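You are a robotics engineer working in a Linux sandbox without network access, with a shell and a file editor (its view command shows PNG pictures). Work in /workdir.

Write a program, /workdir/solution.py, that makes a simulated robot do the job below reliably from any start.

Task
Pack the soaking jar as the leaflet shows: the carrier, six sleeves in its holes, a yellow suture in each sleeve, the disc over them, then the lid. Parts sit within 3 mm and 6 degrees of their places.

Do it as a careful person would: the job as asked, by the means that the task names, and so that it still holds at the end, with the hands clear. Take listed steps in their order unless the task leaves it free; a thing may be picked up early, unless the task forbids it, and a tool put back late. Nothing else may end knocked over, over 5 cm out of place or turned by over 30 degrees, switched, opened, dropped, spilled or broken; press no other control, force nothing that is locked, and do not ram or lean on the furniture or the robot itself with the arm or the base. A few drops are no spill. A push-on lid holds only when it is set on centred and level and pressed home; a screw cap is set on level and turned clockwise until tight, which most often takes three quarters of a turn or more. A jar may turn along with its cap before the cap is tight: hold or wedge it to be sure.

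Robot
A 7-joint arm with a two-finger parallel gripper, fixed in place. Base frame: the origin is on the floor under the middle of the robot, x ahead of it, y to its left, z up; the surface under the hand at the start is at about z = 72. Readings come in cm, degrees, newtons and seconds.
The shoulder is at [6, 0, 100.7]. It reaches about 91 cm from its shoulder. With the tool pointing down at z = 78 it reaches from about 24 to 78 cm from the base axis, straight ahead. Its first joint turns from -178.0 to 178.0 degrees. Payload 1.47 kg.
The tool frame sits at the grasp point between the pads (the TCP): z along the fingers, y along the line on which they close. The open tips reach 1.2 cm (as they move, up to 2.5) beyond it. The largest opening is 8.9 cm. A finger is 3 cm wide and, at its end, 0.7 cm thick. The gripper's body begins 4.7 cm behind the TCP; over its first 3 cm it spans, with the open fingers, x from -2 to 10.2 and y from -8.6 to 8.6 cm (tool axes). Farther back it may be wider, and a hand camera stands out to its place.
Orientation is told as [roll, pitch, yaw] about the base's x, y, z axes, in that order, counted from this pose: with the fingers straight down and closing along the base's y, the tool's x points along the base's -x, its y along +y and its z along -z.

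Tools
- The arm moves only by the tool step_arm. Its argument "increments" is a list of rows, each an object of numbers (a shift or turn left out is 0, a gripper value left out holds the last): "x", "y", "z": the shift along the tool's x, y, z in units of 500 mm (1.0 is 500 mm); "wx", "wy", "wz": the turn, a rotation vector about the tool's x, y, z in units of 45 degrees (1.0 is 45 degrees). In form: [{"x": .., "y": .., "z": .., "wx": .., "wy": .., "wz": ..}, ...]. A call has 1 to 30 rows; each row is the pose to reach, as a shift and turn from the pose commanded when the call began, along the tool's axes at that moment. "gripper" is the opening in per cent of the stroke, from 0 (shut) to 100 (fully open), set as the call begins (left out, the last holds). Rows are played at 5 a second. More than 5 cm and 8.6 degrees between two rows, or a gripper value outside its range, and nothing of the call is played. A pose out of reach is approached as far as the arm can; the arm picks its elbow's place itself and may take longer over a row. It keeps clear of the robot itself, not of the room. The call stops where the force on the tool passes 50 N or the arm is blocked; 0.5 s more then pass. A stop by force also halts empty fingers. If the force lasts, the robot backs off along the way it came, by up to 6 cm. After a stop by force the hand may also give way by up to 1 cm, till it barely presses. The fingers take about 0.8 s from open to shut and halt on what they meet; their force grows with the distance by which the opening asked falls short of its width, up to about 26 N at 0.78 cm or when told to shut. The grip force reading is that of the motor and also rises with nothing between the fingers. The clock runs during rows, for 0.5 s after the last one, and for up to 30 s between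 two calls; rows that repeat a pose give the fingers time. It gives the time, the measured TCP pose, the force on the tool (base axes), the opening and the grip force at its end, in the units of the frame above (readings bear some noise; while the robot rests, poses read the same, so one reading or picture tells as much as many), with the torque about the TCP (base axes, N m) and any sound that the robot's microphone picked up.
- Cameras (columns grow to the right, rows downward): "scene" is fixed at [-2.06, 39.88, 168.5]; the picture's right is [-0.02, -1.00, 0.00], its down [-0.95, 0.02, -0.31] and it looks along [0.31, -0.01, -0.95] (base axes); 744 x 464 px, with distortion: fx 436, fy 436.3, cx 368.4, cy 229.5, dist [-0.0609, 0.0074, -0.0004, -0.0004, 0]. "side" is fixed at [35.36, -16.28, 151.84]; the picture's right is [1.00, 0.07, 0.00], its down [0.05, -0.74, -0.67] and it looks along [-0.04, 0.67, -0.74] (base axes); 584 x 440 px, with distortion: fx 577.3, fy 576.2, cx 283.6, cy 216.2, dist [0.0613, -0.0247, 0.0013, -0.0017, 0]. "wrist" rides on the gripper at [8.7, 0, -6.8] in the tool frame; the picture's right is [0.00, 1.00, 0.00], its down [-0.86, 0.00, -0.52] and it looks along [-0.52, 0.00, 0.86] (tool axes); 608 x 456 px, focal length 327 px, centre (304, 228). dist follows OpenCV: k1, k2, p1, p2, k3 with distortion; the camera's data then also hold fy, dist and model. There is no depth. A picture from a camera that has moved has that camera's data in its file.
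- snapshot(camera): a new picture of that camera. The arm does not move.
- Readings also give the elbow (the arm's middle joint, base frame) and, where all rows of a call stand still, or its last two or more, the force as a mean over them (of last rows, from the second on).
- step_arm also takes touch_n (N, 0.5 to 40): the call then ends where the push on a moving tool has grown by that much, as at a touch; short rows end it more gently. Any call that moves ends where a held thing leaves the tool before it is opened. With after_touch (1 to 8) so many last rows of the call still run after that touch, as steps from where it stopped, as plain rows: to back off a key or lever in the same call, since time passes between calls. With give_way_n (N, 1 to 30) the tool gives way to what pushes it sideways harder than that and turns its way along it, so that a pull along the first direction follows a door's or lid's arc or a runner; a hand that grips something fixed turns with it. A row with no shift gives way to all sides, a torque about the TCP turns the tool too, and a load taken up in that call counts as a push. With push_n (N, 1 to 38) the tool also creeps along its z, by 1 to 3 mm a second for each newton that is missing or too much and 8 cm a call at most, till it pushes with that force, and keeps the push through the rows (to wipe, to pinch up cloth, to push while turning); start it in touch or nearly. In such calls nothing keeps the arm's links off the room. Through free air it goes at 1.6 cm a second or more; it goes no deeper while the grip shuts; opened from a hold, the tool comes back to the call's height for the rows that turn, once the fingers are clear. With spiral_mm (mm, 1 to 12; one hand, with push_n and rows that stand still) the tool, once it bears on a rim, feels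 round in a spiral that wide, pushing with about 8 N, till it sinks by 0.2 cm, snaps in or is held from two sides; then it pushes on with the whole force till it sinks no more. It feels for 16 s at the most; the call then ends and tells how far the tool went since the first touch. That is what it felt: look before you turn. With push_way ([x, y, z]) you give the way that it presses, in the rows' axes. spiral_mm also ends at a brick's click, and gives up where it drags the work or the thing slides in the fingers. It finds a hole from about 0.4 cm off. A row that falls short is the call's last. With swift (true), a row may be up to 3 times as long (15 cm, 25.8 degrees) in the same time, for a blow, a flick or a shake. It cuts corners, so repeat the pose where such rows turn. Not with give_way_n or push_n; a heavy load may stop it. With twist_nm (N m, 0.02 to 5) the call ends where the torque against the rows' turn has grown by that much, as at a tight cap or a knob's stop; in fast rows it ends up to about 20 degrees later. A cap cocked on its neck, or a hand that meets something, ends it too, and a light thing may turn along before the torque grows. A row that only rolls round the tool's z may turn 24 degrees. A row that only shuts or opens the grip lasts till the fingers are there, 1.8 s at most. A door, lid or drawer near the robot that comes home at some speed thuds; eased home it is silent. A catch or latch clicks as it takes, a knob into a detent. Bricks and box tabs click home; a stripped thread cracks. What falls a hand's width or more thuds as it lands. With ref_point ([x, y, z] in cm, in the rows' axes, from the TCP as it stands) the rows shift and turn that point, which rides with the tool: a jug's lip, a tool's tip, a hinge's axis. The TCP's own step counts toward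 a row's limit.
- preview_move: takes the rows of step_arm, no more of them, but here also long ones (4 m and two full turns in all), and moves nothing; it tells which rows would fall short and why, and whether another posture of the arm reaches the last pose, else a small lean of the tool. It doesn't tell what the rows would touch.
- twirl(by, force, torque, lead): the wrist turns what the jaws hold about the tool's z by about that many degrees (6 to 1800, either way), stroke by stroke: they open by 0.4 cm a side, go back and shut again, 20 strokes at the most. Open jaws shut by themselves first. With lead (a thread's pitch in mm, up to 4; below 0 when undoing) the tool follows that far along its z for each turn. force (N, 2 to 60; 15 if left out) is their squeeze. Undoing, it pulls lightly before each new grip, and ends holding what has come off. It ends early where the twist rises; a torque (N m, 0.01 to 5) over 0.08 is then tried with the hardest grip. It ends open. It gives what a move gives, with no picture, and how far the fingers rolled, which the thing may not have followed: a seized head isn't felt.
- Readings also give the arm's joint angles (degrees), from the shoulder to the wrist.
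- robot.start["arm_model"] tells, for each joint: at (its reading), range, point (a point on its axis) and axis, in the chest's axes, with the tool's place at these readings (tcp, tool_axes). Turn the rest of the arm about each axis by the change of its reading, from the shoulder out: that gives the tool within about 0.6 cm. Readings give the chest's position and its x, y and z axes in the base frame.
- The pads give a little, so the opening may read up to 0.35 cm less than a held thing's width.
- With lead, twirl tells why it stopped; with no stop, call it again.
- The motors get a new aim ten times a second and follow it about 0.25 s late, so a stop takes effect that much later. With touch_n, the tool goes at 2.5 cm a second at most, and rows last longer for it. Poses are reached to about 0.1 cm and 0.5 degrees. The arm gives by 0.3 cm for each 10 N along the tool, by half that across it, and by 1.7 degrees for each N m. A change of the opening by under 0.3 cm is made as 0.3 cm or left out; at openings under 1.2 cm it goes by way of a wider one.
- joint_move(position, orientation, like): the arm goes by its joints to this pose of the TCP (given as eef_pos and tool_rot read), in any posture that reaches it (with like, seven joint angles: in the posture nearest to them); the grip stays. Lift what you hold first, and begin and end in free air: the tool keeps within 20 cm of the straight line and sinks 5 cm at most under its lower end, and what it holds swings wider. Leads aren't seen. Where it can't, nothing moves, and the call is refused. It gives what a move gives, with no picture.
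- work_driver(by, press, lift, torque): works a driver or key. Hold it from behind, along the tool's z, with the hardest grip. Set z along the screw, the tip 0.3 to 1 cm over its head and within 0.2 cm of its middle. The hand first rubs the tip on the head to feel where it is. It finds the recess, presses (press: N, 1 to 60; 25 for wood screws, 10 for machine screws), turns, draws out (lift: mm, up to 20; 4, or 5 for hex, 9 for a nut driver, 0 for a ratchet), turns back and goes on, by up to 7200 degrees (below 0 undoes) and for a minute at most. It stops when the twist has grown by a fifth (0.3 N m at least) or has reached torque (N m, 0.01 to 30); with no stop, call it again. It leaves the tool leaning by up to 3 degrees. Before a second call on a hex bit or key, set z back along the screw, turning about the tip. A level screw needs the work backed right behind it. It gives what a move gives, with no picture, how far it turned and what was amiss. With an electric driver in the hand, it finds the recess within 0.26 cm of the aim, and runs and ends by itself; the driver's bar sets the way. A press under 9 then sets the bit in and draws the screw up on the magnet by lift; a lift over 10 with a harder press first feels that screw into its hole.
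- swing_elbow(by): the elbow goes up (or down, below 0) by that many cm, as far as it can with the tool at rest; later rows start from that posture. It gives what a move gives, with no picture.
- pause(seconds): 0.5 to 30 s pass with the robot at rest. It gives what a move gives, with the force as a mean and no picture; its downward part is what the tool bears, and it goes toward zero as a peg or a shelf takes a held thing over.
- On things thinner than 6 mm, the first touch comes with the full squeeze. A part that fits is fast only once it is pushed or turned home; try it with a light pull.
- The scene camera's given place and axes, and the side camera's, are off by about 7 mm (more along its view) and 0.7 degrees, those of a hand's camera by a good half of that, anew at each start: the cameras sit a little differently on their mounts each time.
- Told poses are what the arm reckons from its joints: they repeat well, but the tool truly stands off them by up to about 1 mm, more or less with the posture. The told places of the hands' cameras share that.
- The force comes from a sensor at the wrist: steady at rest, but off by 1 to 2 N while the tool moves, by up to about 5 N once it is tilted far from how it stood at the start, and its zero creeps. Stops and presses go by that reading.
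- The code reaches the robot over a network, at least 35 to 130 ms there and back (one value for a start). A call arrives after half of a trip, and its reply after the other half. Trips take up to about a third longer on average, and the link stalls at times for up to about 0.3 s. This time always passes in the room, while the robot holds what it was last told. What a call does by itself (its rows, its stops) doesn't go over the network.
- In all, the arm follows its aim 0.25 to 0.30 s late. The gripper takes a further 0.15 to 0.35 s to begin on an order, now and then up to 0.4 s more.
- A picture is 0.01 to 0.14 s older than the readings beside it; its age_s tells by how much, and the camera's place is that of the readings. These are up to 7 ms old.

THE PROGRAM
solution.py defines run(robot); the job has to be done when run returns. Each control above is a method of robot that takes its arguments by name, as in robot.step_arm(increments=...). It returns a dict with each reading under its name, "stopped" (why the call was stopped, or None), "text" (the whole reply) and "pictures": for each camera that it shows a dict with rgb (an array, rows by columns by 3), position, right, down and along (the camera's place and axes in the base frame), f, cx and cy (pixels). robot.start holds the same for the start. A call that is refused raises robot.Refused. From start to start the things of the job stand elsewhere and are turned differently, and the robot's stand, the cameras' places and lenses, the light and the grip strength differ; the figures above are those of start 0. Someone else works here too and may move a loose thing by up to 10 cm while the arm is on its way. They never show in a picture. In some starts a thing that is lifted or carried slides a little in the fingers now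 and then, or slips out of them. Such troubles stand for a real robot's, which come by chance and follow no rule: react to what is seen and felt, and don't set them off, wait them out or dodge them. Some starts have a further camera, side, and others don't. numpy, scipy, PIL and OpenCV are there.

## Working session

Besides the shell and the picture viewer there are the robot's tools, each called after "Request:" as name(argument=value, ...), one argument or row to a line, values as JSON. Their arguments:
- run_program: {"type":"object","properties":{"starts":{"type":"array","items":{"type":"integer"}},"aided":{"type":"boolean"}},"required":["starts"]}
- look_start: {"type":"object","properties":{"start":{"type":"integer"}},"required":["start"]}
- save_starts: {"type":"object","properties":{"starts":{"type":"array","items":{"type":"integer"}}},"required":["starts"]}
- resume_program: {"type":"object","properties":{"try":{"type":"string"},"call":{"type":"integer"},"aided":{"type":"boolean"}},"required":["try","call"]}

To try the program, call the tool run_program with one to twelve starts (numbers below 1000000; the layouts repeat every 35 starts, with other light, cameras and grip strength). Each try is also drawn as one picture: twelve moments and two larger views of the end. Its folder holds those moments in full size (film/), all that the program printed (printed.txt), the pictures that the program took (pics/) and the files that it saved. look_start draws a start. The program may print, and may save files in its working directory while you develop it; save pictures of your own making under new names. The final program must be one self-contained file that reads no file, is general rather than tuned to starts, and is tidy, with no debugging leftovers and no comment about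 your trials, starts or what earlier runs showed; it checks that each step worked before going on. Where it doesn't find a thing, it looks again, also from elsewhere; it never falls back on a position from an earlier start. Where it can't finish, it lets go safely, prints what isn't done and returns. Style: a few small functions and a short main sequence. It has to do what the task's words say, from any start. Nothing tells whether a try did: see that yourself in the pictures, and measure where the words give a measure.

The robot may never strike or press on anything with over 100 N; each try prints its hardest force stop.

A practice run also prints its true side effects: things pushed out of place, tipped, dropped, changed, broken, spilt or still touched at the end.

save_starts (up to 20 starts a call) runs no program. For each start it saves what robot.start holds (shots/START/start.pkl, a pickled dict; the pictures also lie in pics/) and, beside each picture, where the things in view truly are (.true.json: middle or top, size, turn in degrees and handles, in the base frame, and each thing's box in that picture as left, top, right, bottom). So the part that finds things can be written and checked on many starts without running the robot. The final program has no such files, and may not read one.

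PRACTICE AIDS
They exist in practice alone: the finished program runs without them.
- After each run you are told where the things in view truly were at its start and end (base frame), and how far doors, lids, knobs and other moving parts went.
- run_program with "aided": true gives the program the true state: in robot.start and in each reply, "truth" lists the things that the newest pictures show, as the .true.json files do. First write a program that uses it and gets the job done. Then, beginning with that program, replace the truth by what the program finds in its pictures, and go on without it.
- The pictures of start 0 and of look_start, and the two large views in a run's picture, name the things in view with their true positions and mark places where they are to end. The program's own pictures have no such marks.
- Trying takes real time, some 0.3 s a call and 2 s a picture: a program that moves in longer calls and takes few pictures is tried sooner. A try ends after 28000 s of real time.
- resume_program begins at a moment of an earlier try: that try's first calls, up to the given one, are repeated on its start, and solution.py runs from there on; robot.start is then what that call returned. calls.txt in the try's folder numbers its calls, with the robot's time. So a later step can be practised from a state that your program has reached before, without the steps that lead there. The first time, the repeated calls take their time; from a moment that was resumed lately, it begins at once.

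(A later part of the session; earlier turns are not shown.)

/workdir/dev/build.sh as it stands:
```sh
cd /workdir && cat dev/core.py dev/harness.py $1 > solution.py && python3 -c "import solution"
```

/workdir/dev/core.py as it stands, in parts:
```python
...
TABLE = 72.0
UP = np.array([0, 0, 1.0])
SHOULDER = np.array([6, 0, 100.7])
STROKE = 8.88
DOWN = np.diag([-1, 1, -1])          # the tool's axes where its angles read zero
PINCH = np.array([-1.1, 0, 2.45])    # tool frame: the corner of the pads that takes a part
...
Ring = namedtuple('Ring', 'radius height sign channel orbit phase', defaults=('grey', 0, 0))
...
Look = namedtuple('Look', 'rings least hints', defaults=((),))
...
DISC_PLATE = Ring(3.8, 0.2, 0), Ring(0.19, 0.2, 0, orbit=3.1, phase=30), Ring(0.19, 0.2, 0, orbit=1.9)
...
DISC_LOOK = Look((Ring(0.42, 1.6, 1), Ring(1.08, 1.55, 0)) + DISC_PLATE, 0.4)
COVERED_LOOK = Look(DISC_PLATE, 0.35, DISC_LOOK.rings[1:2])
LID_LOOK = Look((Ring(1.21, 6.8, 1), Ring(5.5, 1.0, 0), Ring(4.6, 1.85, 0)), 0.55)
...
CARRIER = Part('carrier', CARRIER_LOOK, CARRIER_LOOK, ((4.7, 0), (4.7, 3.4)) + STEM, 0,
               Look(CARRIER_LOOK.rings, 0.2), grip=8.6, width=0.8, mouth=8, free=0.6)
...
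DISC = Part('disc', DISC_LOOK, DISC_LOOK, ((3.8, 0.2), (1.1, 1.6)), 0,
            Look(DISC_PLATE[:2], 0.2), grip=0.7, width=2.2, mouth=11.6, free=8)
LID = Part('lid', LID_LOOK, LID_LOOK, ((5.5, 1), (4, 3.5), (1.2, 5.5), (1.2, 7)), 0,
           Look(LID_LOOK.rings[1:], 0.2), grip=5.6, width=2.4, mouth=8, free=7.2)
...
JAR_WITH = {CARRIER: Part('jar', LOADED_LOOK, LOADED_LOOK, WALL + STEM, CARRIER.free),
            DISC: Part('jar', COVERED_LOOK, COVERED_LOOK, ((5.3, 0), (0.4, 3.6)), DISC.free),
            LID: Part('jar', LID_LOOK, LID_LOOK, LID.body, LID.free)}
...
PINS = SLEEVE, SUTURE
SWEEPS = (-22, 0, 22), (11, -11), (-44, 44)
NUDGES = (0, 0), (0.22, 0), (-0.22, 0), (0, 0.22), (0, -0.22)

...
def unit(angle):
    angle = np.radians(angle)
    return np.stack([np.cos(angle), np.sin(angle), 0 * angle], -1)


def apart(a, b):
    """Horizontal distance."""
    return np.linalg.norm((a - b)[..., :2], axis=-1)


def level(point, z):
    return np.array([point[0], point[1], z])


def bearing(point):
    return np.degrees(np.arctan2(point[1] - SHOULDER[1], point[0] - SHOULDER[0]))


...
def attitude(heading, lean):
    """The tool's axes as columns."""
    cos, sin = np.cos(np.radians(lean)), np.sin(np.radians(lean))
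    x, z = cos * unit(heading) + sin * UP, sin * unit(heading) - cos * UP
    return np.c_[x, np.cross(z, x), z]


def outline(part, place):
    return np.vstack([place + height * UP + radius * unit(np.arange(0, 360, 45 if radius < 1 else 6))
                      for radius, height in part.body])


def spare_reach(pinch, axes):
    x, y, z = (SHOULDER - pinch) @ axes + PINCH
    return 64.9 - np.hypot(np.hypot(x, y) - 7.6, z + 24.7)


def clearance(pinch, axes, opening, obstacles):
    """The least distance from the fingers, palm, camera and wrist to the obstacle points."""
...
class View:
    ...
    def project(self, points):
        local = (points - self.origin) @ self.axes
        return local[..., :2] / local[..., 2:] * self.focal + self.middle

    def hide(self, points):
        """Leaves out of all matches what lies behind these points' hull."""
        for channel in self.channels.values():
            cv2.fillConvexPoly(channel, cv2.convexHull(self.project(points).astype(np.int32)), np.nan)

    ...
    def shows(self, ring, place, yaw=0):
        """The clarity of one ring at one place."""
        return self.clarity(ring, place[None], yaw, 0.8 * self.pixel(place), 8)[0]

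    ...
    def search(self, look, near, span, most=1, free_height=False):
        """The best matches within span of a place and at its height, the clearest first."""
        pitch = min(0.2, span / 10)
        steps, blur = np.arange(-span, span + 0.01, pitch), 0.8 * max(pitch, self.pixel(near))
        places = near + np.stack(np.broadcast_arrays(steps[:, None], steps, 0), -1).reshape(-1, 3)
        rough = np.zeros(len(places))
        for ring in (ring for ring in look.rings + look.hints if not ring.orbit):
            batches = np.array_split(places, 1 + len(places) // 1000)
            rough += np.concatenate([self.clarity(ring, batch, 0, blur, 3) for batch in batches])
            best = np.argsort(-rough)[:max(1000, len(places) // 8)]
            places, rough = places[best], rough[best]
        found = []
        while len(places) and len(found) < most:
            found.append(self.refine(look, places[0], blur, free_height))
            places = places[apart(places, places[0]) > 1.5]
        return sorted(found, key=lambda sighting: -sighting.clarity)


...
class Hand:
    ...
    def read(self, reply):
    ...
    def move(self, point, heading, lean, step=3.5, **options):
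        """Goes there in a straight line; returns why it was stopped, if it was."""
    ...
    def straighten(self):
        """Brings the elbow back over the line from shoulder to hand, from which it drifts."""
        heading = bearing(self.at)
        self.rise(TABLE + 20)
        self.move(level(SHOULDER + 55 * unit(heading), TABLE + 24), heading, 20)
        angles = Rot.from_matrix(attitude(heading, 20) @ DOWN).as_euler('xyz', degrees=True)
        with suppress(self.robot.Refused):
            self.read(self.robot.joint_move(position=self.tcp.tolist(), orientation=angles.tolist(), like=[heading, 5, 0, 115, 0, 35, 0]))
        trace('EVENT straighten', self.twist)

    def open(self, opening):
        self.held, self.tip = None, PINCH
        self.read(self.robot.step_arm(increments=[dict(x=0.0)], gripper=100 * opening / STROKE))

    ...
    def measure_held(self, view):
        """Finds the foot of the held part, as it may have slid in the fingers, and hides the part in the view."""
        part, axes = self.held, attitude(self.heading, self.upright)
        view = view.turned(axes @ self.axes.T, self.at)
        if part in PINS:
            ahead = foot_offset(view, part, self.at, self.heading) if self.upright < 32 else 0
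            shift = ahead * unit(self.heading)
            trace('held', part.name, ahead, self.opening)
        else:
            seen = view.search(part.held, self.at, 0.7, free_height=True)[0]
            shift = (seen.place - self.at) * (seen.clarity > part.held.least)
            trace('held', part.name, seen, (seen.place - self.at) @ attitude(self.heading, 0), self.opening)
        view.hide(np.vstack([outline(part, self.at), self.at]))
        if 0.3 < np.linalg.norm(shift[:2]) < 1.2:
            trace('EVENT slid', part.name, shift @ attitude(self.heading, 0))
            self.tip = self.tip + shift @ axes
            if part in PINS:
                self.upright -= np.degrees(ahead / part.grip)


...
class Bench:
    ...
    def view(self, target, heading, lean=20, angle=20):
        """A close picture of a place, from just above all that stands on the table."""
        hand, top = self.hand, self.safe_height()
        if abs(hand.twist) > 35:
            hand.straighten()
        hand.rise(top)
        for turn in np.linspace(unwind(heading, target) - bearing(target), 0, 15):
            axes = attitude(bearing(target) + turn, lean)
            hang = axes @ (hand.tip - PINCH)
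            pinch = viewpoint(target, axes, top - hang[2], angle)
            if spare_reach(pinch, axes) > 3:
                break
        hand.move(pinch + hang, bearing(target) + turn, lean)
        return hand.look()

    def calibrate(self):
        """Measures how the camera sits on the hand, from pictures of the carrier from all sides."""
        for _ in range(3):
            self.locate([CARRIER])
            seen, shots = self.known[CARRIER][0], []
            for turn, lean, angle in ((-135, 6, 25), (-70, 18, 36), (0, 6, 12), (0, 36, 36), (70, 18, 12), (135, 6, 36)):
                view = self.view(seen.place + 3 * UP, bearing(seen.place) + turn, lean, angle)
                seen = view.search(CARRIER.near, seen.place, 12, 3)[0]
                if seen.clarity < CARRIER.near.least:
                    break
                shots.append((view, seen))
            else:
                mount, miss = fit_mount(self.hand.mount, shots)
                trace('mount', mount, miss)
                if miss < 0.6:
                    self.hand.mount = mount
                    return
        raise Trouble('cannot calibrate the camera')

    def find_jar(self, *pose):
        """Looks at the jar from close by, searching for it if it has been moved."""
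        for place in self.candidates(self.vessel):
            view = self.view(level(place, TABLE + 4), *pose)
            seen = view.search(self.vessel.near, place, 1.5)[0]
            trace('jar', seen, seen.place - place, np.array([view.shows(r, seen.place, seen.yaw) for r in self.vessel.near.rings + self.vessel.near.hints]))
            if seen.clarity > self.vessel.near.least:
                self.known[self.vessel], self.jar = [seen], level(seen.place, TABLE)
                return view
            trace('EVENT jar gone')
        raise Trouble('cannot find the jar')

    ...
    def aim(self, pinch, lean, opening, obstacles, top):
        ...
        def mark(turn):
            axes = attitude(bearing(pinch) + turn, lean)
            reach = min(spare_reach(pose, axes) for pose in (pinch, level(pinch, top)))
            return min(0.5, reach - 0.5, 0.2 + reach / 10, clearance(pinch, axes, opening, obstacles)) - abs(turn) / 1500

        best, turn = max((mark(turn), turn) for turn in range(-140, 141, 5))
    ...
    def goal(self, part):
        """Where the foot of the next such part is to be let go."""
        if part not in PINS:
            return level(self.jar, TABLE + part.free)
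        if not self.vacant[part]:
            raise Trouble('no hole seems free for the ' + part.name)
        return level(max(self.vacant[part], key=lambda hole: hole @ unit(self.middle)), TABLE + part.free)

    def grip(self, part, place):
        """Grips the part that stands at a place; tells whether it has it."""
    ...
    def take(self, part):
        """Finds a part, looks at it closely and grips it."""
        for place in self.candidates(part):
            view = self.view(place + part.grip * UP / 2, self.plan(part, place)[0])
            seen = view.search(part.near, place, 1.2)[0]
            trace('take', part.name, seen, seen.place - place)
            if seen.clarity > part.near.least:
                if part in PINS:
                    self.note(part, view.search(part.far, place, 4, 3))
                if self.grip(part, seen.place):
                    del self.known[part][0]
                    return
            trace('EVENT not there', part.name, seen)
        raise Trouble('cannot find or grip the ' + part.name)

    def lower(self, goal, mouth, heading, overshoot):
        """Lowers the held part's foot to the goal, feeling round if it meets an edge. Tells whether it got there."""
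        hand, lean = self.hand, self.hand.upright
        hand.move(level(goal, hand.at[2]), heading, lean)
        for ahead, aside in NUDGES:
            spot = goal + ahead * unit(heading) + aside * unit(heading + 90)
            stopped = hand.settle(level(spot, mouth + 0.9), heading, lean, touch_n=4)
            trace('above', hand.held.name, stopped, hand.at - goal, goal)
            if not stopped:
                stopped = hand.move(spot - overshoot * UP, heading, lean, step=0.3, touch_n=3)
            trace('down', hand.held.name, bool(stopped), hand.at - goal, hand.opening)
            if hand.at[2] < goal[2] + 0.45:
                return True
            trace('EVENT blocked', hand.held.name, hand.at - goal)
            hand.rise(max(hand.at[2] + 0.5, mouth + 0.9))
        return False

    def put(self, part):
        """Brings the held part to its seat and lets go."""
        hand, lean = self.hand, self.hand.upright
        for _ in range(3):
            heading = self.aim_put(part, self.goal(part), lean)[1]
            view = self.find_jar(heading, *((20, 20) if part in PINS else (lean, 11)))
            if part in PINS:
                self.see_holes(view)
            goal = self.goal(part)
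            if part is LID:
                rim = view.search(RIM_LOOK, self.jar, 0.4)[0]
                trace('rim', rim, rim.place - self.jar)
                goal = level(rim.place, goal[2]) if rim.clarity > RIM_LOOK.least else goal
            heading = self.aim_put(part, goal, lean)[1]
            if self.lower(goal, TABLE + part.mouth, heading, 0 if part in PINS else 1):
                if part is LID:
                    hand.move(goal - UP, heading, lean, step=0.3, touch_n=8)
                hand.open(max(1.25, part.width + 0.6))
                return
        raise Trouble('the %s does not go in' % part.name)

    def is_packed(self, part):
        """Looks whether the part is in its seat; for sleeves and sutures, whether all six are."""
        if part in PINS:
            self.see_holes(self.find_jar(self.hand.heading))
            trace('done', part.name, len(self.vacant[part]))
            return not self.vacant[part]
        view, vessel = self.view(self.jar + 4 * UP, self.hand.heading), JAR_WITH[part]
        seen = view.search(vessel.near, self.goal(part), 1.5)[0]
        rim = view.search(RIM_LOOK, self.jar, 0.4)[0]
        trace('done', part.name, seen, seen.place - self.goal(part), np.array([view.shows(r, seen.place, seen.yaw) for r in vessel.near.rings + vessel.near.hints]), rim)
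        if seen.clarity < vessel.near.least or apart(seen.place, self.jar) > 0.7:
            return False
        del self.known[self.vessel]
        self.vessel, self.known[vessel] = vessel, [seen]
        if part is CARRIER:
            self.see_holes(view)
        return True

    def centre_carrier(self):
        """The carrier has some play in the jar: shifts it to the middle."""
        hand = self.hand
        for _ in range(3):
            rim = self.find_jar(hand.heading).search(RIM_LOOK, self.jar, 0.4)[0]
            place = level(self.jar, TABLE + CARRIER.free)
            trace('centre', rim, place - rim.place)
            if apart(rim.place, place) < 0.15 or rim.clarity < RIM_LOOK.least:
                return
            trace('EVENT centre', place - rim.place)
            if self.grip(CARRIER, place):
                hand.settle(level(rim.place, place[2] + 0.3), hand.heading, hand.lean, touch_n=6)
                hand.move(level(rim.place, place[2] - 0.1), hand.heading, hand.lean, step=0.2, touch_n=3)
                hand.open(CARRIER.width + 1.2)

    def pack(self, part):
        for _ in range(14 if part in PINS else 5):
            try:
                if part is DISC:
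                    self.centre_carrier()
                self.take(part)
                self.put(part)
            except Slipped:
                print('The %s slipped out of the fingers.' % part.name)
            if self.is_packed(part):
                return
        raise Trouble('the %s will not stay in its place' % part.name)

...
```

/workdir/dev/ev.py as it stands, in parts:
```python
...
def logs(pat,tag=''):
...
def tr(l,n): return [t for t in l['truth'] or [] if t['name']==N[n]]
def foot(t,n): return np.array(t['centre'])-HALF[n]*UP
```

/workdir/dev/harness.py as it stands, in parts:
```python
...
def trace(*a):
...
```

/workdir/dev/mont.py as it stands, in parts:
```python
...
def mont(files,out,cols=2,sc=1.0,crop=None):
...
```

View /workdir/dev/m.png

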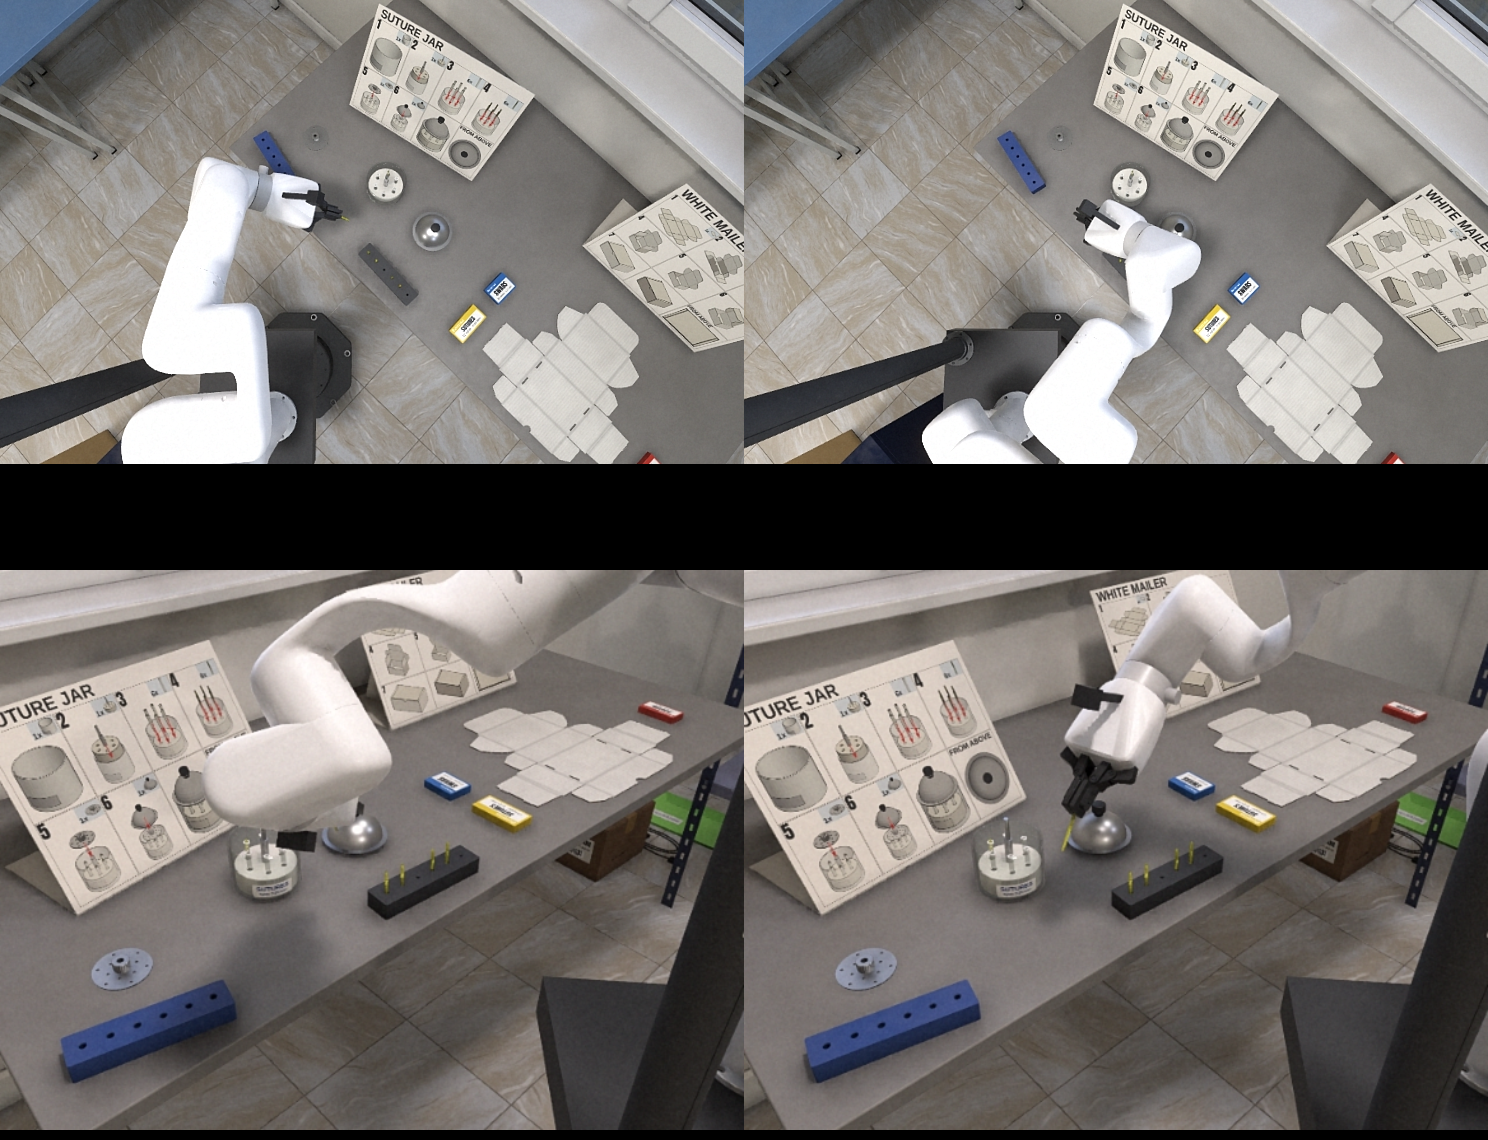

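```bash
cd /workdir; cp dev/core.py dev/core_v2.py; python3 - <<'E'
import re
p='dev/core.py'; s=open(p).read()
def rep(a,b,n=1):
    global s
    assert s.count(a)==n,(a,s.count(a)); s=s.replace(a,b)
rep("NUDGES = (0, 0), (0.22, 0), (-0.22, 0), (0, 0.22), (0, -0.22)",
    "NUDGES = [(0, 0)] + [(radius, angle) for radius in (0.19, 0.38) for angle in (0, 180, 60, 240, 120, 300)]")
rep("""def spare_reach(pinch, axes):
    x, y, z = (SHOULDER - pinch) @ axes + PINCH
    return 64.9 - np.hypot(np.hypot(x, y) - 7.6, z + 24.7)
""","""def posture(pinch, axes):
    \"\"\"The arm's spare reach, and about how far its wrist is bent: a straight wrist steers badly.\"\"\"
    x, y, z = (pinch - SHOULDER) @ axes - PINCH
    inward = 1 - 7.6 / np.hypot(x, y)
    wrist = axes @ [x * inward, y * inward, z - 24.7]
    reach = np.linalg.norm(wrist)
    slope = np.degrees(np.arcsin(wrist[2] / reach) + np.arcsin(min(1, reach / REACH))) - 4
    forearm = attitude(bearing(SHOULDER + wrist), slope)[:, 2]
    return REACH - reach, np.degrees(np.arccos(np.clip(forearm @ axes[:, 2], -1, 1)))
""")
rep("STROKE = 8.88\n","REACH = 64.9                         # from shoulder to wrist\nSTROKE = 8.88\n")
rep("if spare_reach(pinch, axes) > 3:","if posture(pinch, axes)[0] > 3:")
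rep("""            reach = min(spare_reach(pose, axes) for pose in (pinch, level(pinch, top)))
            return min(0.5, reach - 0.5, 0.2 + reach / 10, clearance(pinch, axes, opening, obstacles)) - abs(turn) / 1500
""","""            reach, bend = np.min([posture(pose, axes) for pose in (pinch, level(pinch, top))], 0)
            room = clearance(pinch, axes, opening, obstacles)
            return min(0.5, room, reach - 0.5, 0.2 + reach / 10, 0.25 + bend / 100) - abs(turn) / 1500
""")
rep("""        self.move(level(SHOULDER + 55 * unit(heading), TABLE + 24), heading, 20)
        angles = Rot.from_matrix(attitude(heading, 20) @ DOWN).as_euler('xyz', degrees=True)
        with suppress(self.robot.Refused):
            self.read(self.robot.joint_move(position=self.tcp.tolist(), orientation=angles.tolist(), like=[heading, 5, 0, 115, 0, 35, 0]))
""","""        self.move(level(SHOULDER + 53 * unit(heading), TABLE + 20), heading, -10)
        angles = Rot.from_matrix(self.axes @ DOWN).as_euler('xyz', degrees=True)
        with suppress(self.robot.Refused):
            self.read(self.robot.joint_move(position=self.tcp.tolist(), orientation=angles.tolist(), like=[heading, 25, 0, 85, 0, 70, 0]))
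""")
rep("        if abs(hand.twist) > 35:\n","        if abs(hand.twist) > 35 and hand.held not in JAR_WITH:\n")
rep("seen = view.search(CARRIER.near, seen.place, 12, 3)[0]","seen = view.search(CARRIER.near, level(seen.place, TABLE), 12, 3, free_height=True)[0]")
rep("""        if 0.3 < np.linalg.norm(shift[:2]) < 1.2:
            trace('EVENT slid', part.name, shift @ attitude(self.heading, 0))
            self.tip = self.tip + shift @ axes
            if part in PINS:
                self.upright -= np.degrees(ahead / part.grip)
""","""        size = np.linalg.norm(shift[:2])
        trust = size ** 2 / (size ** 2 + 0.15 ** 2) if size < 1.2 else 0
        if size > 0.35: trace('EVENT slid', part.name, shift @ attitude(self.heading, 0))
        self.tip = self.tip + trust * shift @ axes
        if part in PINS:
            self.upright -= np.degrees(trust * ahead / part.grip)
""")
rep("""        for ahead, aside in NUDGES:
            spot = goal + ahead * unit(heading) + aside * unit(heading + 90)
""","""        for radius, angle in NUDGES:
            spot = goal + radius * unit(heading + angle)
""")
rep("COVERED_LOOK = Look(DISC_PLATE, 0.35, DISC_LOOK.rings[1:2])","COVERED_LOOK = Look(DISC_PLATE, 0.35, (Ring(1.08, 1.55, 0), Ring(0.34, 3.6, 0)))")
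rep("""            if self.grip(CARRIER, place):
""","""            if self.grip(CARRIER._replace(grip=10.1), place):
""")
rep("                if part is DISC:\n","                if part is LID:\n")
open(p,'w').write(s)
E
cat > dev/t9.py <<'E'
from ev import *
import core; core.trace=lambda *a:None
for l in logs('013_*','done disc|held lid'):
    v=view(l); t=tr(l,'disc'); c=tr(l,'carrier')
    if not t: print(l['id'],'no truth'); continue
    f=foot(t[0],'disc'); f[2]=80
    if 'held lid' in l['tag']:
        at=l['p']+l['R']@l['tip']; v.hide(np.vstack([outline(LID,at),at]))
    out=[]
    for d in ([0,0,0],[.5,.3,0],[-.4,-.6,0]):
        s=v.search(COVERED_LOOK,f+d,1.5)[0]; out.append('%.2f %s'%(s.clarity,s.place-f))
    print(l['id'],l['tag'][:12],out,np.array([v.shows(r,s.place,s.yaw) for r in COVERED_LOOK.rings+COVERED_LOOK.hints]))
E
cd /workdir && python3 dev/t9.py
python3 - <<'E'
import sys,re; sys.path.insert(0,'dev')
from ev import *
# check the bend estimate against J6
import glob
for l in list(logs('013_start4'))[::4]:
    print(np.array(posture(l['p']+l['R']@PINCH,l['R'])), end=' ')
    t=l['time']; 
    c=[x.split() for x in open('runs/013_start4/calls.txt') if x[0].isdigit()]
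    n=max(int(x[0]) for x in c if float(x[1])<=t+.01)
    J={int(x.split()[0][1:]):x for x in open('runs/013_start4/joints.txt')}
    while n not in J: n-=1
    print(J[n][:70])
E
```

```text
013_10#54  done disc p ['0.71 [-0.04 -0.07  0.  ]', '0.72 [-0.04 -0.07  0.  ]', '0.72 [-0.04 -0.07  0.  ]'] [0.86 0.67 0.76 0.83 0.95]
013_10#56  held lid ja ['0.63 [-0.   -0.09  0.  ]', '0.63 [-0.01 -0.09  0.  ]', '0.63 [-0.01 -0.09  0.  ]'] [0.59 0.62 0.81 0.71 0.93]
013_2#55  done disc p ['0.78 [ 0.09 -0.05  0.  ]', '0.78 [ 0.08 -0.05  0.  ]', '0.78 [ 0.08 -0.05  0.  ]'] [0.84 0.74 0.84 0.58 0.54]
013_2#57  held lid ja ['0.08 [-0.32 -0.55  0.  ]', '0.09 [-0.37 -0.53  0.  ]', '0.09 [-0.37 -0.53  0.  ]'] [0.24 0.28 0.   0.39 0.35]
013_2#58  held lid ['0.53 [-0.06  0.02  0.  ]', '0.54 [-0.06  0.02  0.  ]', '0.54 [-0.06  0.02  0.  ]'] [0.49 0.75 0.52 0.53 0.41]
013_2#59  held lid ['0.52 [0.01 0.04 0.  ]', '0.52 [0.01 0.04 0.  ]', '0.52 [0.01 0.04 0.  ]'] [0.75 0.62 0.43 0.27 0.32]
013_2#60  held lid su ['0.10 [-1.35  0.38  0.  ]', '0.28 [0.03 0.14 0.  ]', '0.28 [0.03 0.14 0.  ]'] [0.27 0.31 0.28 0.   0.  ]
013_2#61  held lid ja ['0.60 [ 0.01 -0.01  0.  ]', '0.61 [ 0.01 -0.01  0.  ]', '0.61 [ 0.01 -0.01  0.  ]'] [0.61 0.55 0.86 0.48 0.5 ]
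013_4#53  done disc E ['0.00 [-1.5 -1.5  0. ]', '0.00 [-1.  -1.2  0. ]', '0.00 [-1.9 -2.1  0. ]'] [0. 0. 0. 0. 0.]
013_4#60  done disc p ['0.74 [ 0.08 -0.15  0.  ]', '0.74 [ 0.08 -0.15  0.  ]', '0.74 [ 0.08 -0.15  0.  ]'] [0.9  0.69 0.75 0.86 0.84]
013_4#62  held lid ja ['0.69 [ 0.07 -0.16  0.  ]', '0.68 [ 0.08 -0.15  0.  ]', '0.68 [ 0.08 -0.15  0.  ]'] [0.75 0.63 0.8  0.54 0.74]
013_5#54  done disc p ['0.66 [-0.01 -0.02  0.  ]', '0.66 [-0.01 -0.02  0.  ]', '0.66 [-0.01 -0.02  0.  ]'] [0.87 0.81 0.57 0.65 0.98]
013_5#56  held lid ja ['0.76 [-0.05  0.03  0.  ]', '0.76 [-0.05  0.03  0.  ]', '0.76 [-0.05  0.03  0.  ]'] [0.76 0.84 0.75 0.71 0.77]
013_7#55  done disc p ['0.76 [-0.02 -0.12  0.  ]', '0.76 [-0.02 -0.12  0.  ]', '0.76 [-0.02 -0.12  0.  ]'] [0.81 0.71 0.91 0.69 0.83]
013_7#57  held lid ja ['0.13 [-0.19 -0.71  0.  ]', '0.03 [-0.36 -0.52  0.  ]', '0.03 [-0.36 -0.52  0.  ]'] [ 0.31  0.17 -0.07  0.31  0.57]
[23.68 32.19] c1 step_arm [52.1, -4.6, -11.4, 124.5, -1.5, 28.9, 0.9] [8.5, 1.59, 13
[20.42 50.06] c9 step_arm [63.6, 15.3, 8.5, 115.6, -27.1, 47.6, 93.1] [11.01, 11.8, 
[18.89 60.18] c17 step_arm [42.0, 17.2, 29.4, 113.0, -4.7, 55.9, -129.8] [14.01, 10.
[32.48 19.3 ] c28 step_arm [53.6, -2.0, 13.9, 143.6, 1.1, 18.5, -1.0] [7.39, 3.99, 1
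[17.32 37.98] c54 step_arm [55.0, 17.8, 9.3, 108.9, -4.1, 33.5, 2.3] [13.31, 11.89, 
[16.01 39.81] c83 step_arm [76.8, 25.3, -8.2, 105.1, -15.4, 34.5, 49.0] [10.71, 16.6
[ 8.16 61.66] c102 step_arm [104.3, 38.7, -4.1, 80.6, -19.7, 55.4, 80.3] [0.81, 21.8
[ 3.27 84.45] c130 step_arm [33.9, 50.2, 34.4, 59.3, -5.9, 76.1, -88.8] [25.3, 16.58
[18.45 30.88] c161 step_arm [76.4, 22.4, -14.0, 111.5, 15.2, 27.4, -16.8] [11.01, 15
[34.18 32.69] c183 step_arm [91.9, -9.5, -40.4, 144.8, -39.0, 35.6, 80.5] [9.41, -0.
[14.15 49.32] c216 step_arm [88.1, 27.4, -37.5, 98.2, 40.4, 51.2, -69.0] [9.8, 17.1,
[ 8.47 63.84] c243 step_arm [88.8, 39.2, -19.6, 82.2, -8.6, 56.0, 82.2] [8.2, 22.31,
[37.25 16.76] c265 step_arm [89.8, -13.1, -36.5, 152.6, -21.2, 19.0, 15.2] [9.09, -2
[ 9.18 43.28] c288 step_arm [56.4, 44.5, 35.9, 83.0, -35.1, 42.8, 19.7] [16.53, 21.2
[23.8  31.93] c307 step_arm [37.9, -5.0, 24.5, 124.7, 3.6, 28.8, -2.7] [6.39, 3.09, 
[18.44 30.88] c339 step_arm [59.0, 21.7, 5.1, 111.7, -3.5, 26.6, 2.0] [13.69, 13.69,
```

```bash
cd /workdir; cat > dev/t9.py <<'E'
from ev import *
from mont import mont
import core; core.trace=lambda *a:None
ims=[]
for l in logs('013_*','held lid ja'):
    v=view(l); t=tr(l,'disc')
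    f=foot(t[0],'disc'); f[2]=80
    at=l['p']+l['R']@l['tip']; v.hide(np.vstack([outline(LID,at),at]))
    im=l['pic']['rgb'][:,:,::-1].copy(); im[np.isnan(v.channels['grey'])]//=2
    c=v.project(f).astype(int); x0,y0=max(0,c[0]-120),max(0,c[1]-120)
    im=cv2.resize(im[y0:y0+240,x0:x0+240],(480,480),interpolation=cv2.INTER_CUBIC)
    for r in (COVERED_LOOK.rings[0],)+COVERED_LOOK.hints:
        for q in (v.project(f+r.height*UP+r.radius*unit(np.arange(0,360,30)))-[x0,y0])*2+.5: cv2.circle(im,tuple(q.round().astype(int)),1,(0,0,255),-1)
    cv2.putText(im,l['id'],(4,18),0,.6,(0,0,255),2); ims.append(im)
mont(ims,'dev/m.png',3)
E
python3 dev/t9.py
```

```text
(no output)
```

View /workdir/dev/m.png

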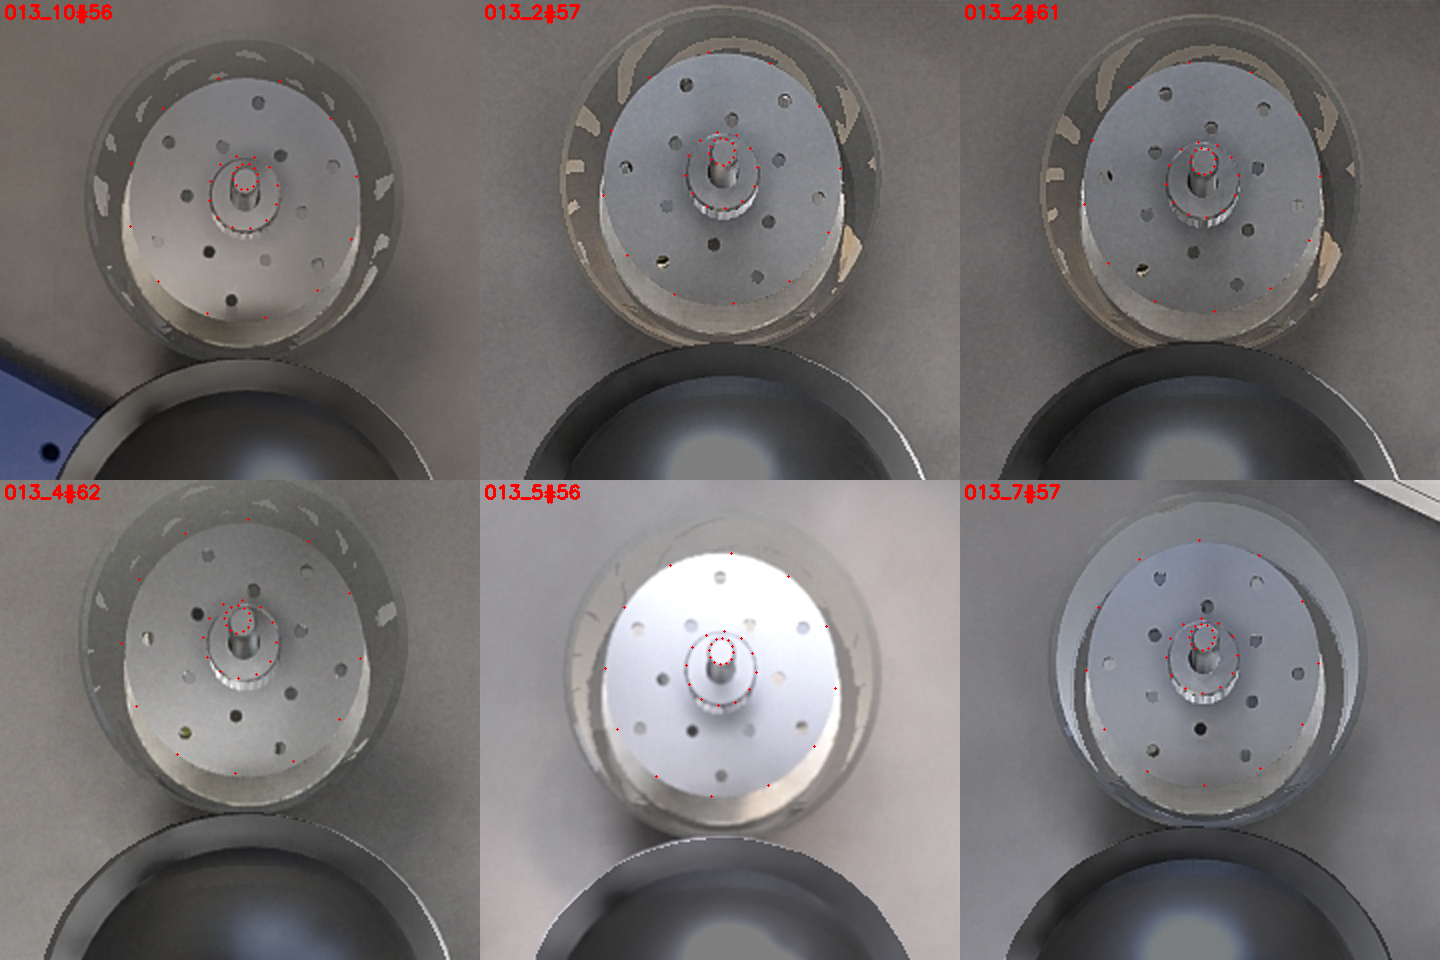

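```bash
cd /workdir; python3 - <<'E'
p='dev/core.py'; s=open(p).read()
def rep(a,b,n=1):
    global s
    assert s.count(a)==n,(a,s.count(a)); s=s.replace(a,b)
rep("places = places[apart(places, places[0]) > 1.5]","places = places[apart(places, places[0]) > min(1.5, span / 3)]")
rep("view.search(self.vessel.near, place, 1.5)[0]","view.search(self.vessel.near, place, 1.5, 3)[0]")
rep("view.search(vessel.near, self.goal(part), 1.5)[0]","view.search(vessel.near, self.goal(part), 1.5, 3)[0]")
rep("view.search(part.near, place, 1.2)[0]","view.search(part.near, place, 1.2, 2)[0]")
open(p,'w').write(s)
E
cat > dev/t9.py <<'E'
from ev import *
import core,time; core.trace=lambda *a:None
for l in logs('013_*','done disc|held lid ja'):
    v=view(l); t=tr(l,'disc'); c=tr(l,'carrier')
    if not t: print(l['id'],'no truth'); continue
    f=foot(t[0],'disc'); f[2]=80
    if 'held lid' in l['tag']:
        at=l['p']+l['R']@l['tip']; v.hide(np.vstack([outline(LID,at),at]))
    out=[];t0=time.time()
    for d in ([0,0,0],[.5,.3,0],[-.4,-.6,0]):
        s=v.search(COVERED_LOOK,f+d,1.5,3)[0]; out.append('%.2f %s'%(s.clarity,s.place-f))
    print(l['id'],l['tag'][:12],out,'%.1f'%((time.time()-t0)/3))
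E
python3 dev/t9.py; sh dev/build.sh
```

```text
013_10#54  done disc p ['0.71 [-0.04 -0.07  0.  ]', '0.72 [-0.04 -0.07  0.  ]', '0.72 [-0.04 -0.07  0.  ]'] 0.5
013_10#56  held lid ja ['0.63 [-0.   -0.09  0.  ]', '0.63 [-0.01 -0.09  0.  ]', '0.63 [-0.01 -0.09  0.  ]'] 0.5
013_2#55  done disc p ['0.78 [ 0.09 -0.05  0.  ]', '0.78 [ 0.08 -0.05  0.  ]', '0.78 [ 0.08 -0.05  0.  ]'] 0.3
013_2#57  held lid ja ['0.67 [ 0.06 -0.06  0.  ]', '0.67 [ 0.06 -0.06  0.  ]', '0.67 [ 0.06 -0.06  0.  ]'] 0.3
013_2#61  held lid ja ['0.60 [ 0.01 -0.01  0.  ]', '0.61 [ 0.01 -0.01  0.  ]', '0.61 [ 0.01 -0.01  0.  ]'] 0.3
013_4#53  done disc E ['0.00 [-1.5 -1.5  0. ]', '0.00 [-1.  -1.2  0. ]', '0.00 [-1.9 -2.1  0. ]'] 0.2
013_4#60  done disc p ['0.74 [ 0.08 -0.15  0.  ]', '0.74 [ 0.08 -0.15  0.  ]', '0.74 [ 0.08 -0.15  0.  ]'] 0.3
013_4#62  held lid ja ['0.69 [ 0.07 -0.16  0.  ]', '0.68 [ 0.08 -0.15  0.  ]', '0.68 [ 0.08 -0.15  0.  ]'] 0.3
013_5#54  done disc p ['0.66 [-0.01 -0.02  0.  ]', '0.66 [-0.01 -0.02  0.  ]', '0.66 [-0.01 -0.02  0.  ]'] 0.3
013_5#56  held lid ja ['0.76 [-0.05  0.03  0.  ]', '0.76 [-0.05  0.03  0.  ]', '0.76 [-0.05  0.03  0.  ]'] 0.3
013_7#55  done disc p ['0.76 [-0.02 -0.12  0.  ]', '0.76 [-0.02 -0.12  0.  ]', '0.76 [-0.02 -0.12  0.  ]'] 0.3
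013_7#57  held lid ja ['0.67 [ 0.05 -0.1   0.  ]', '0.68 [ 0.04 -0.1   0.  ]', '0.68 [ 0.04 -0.1   0.  ]'] 0.3
```

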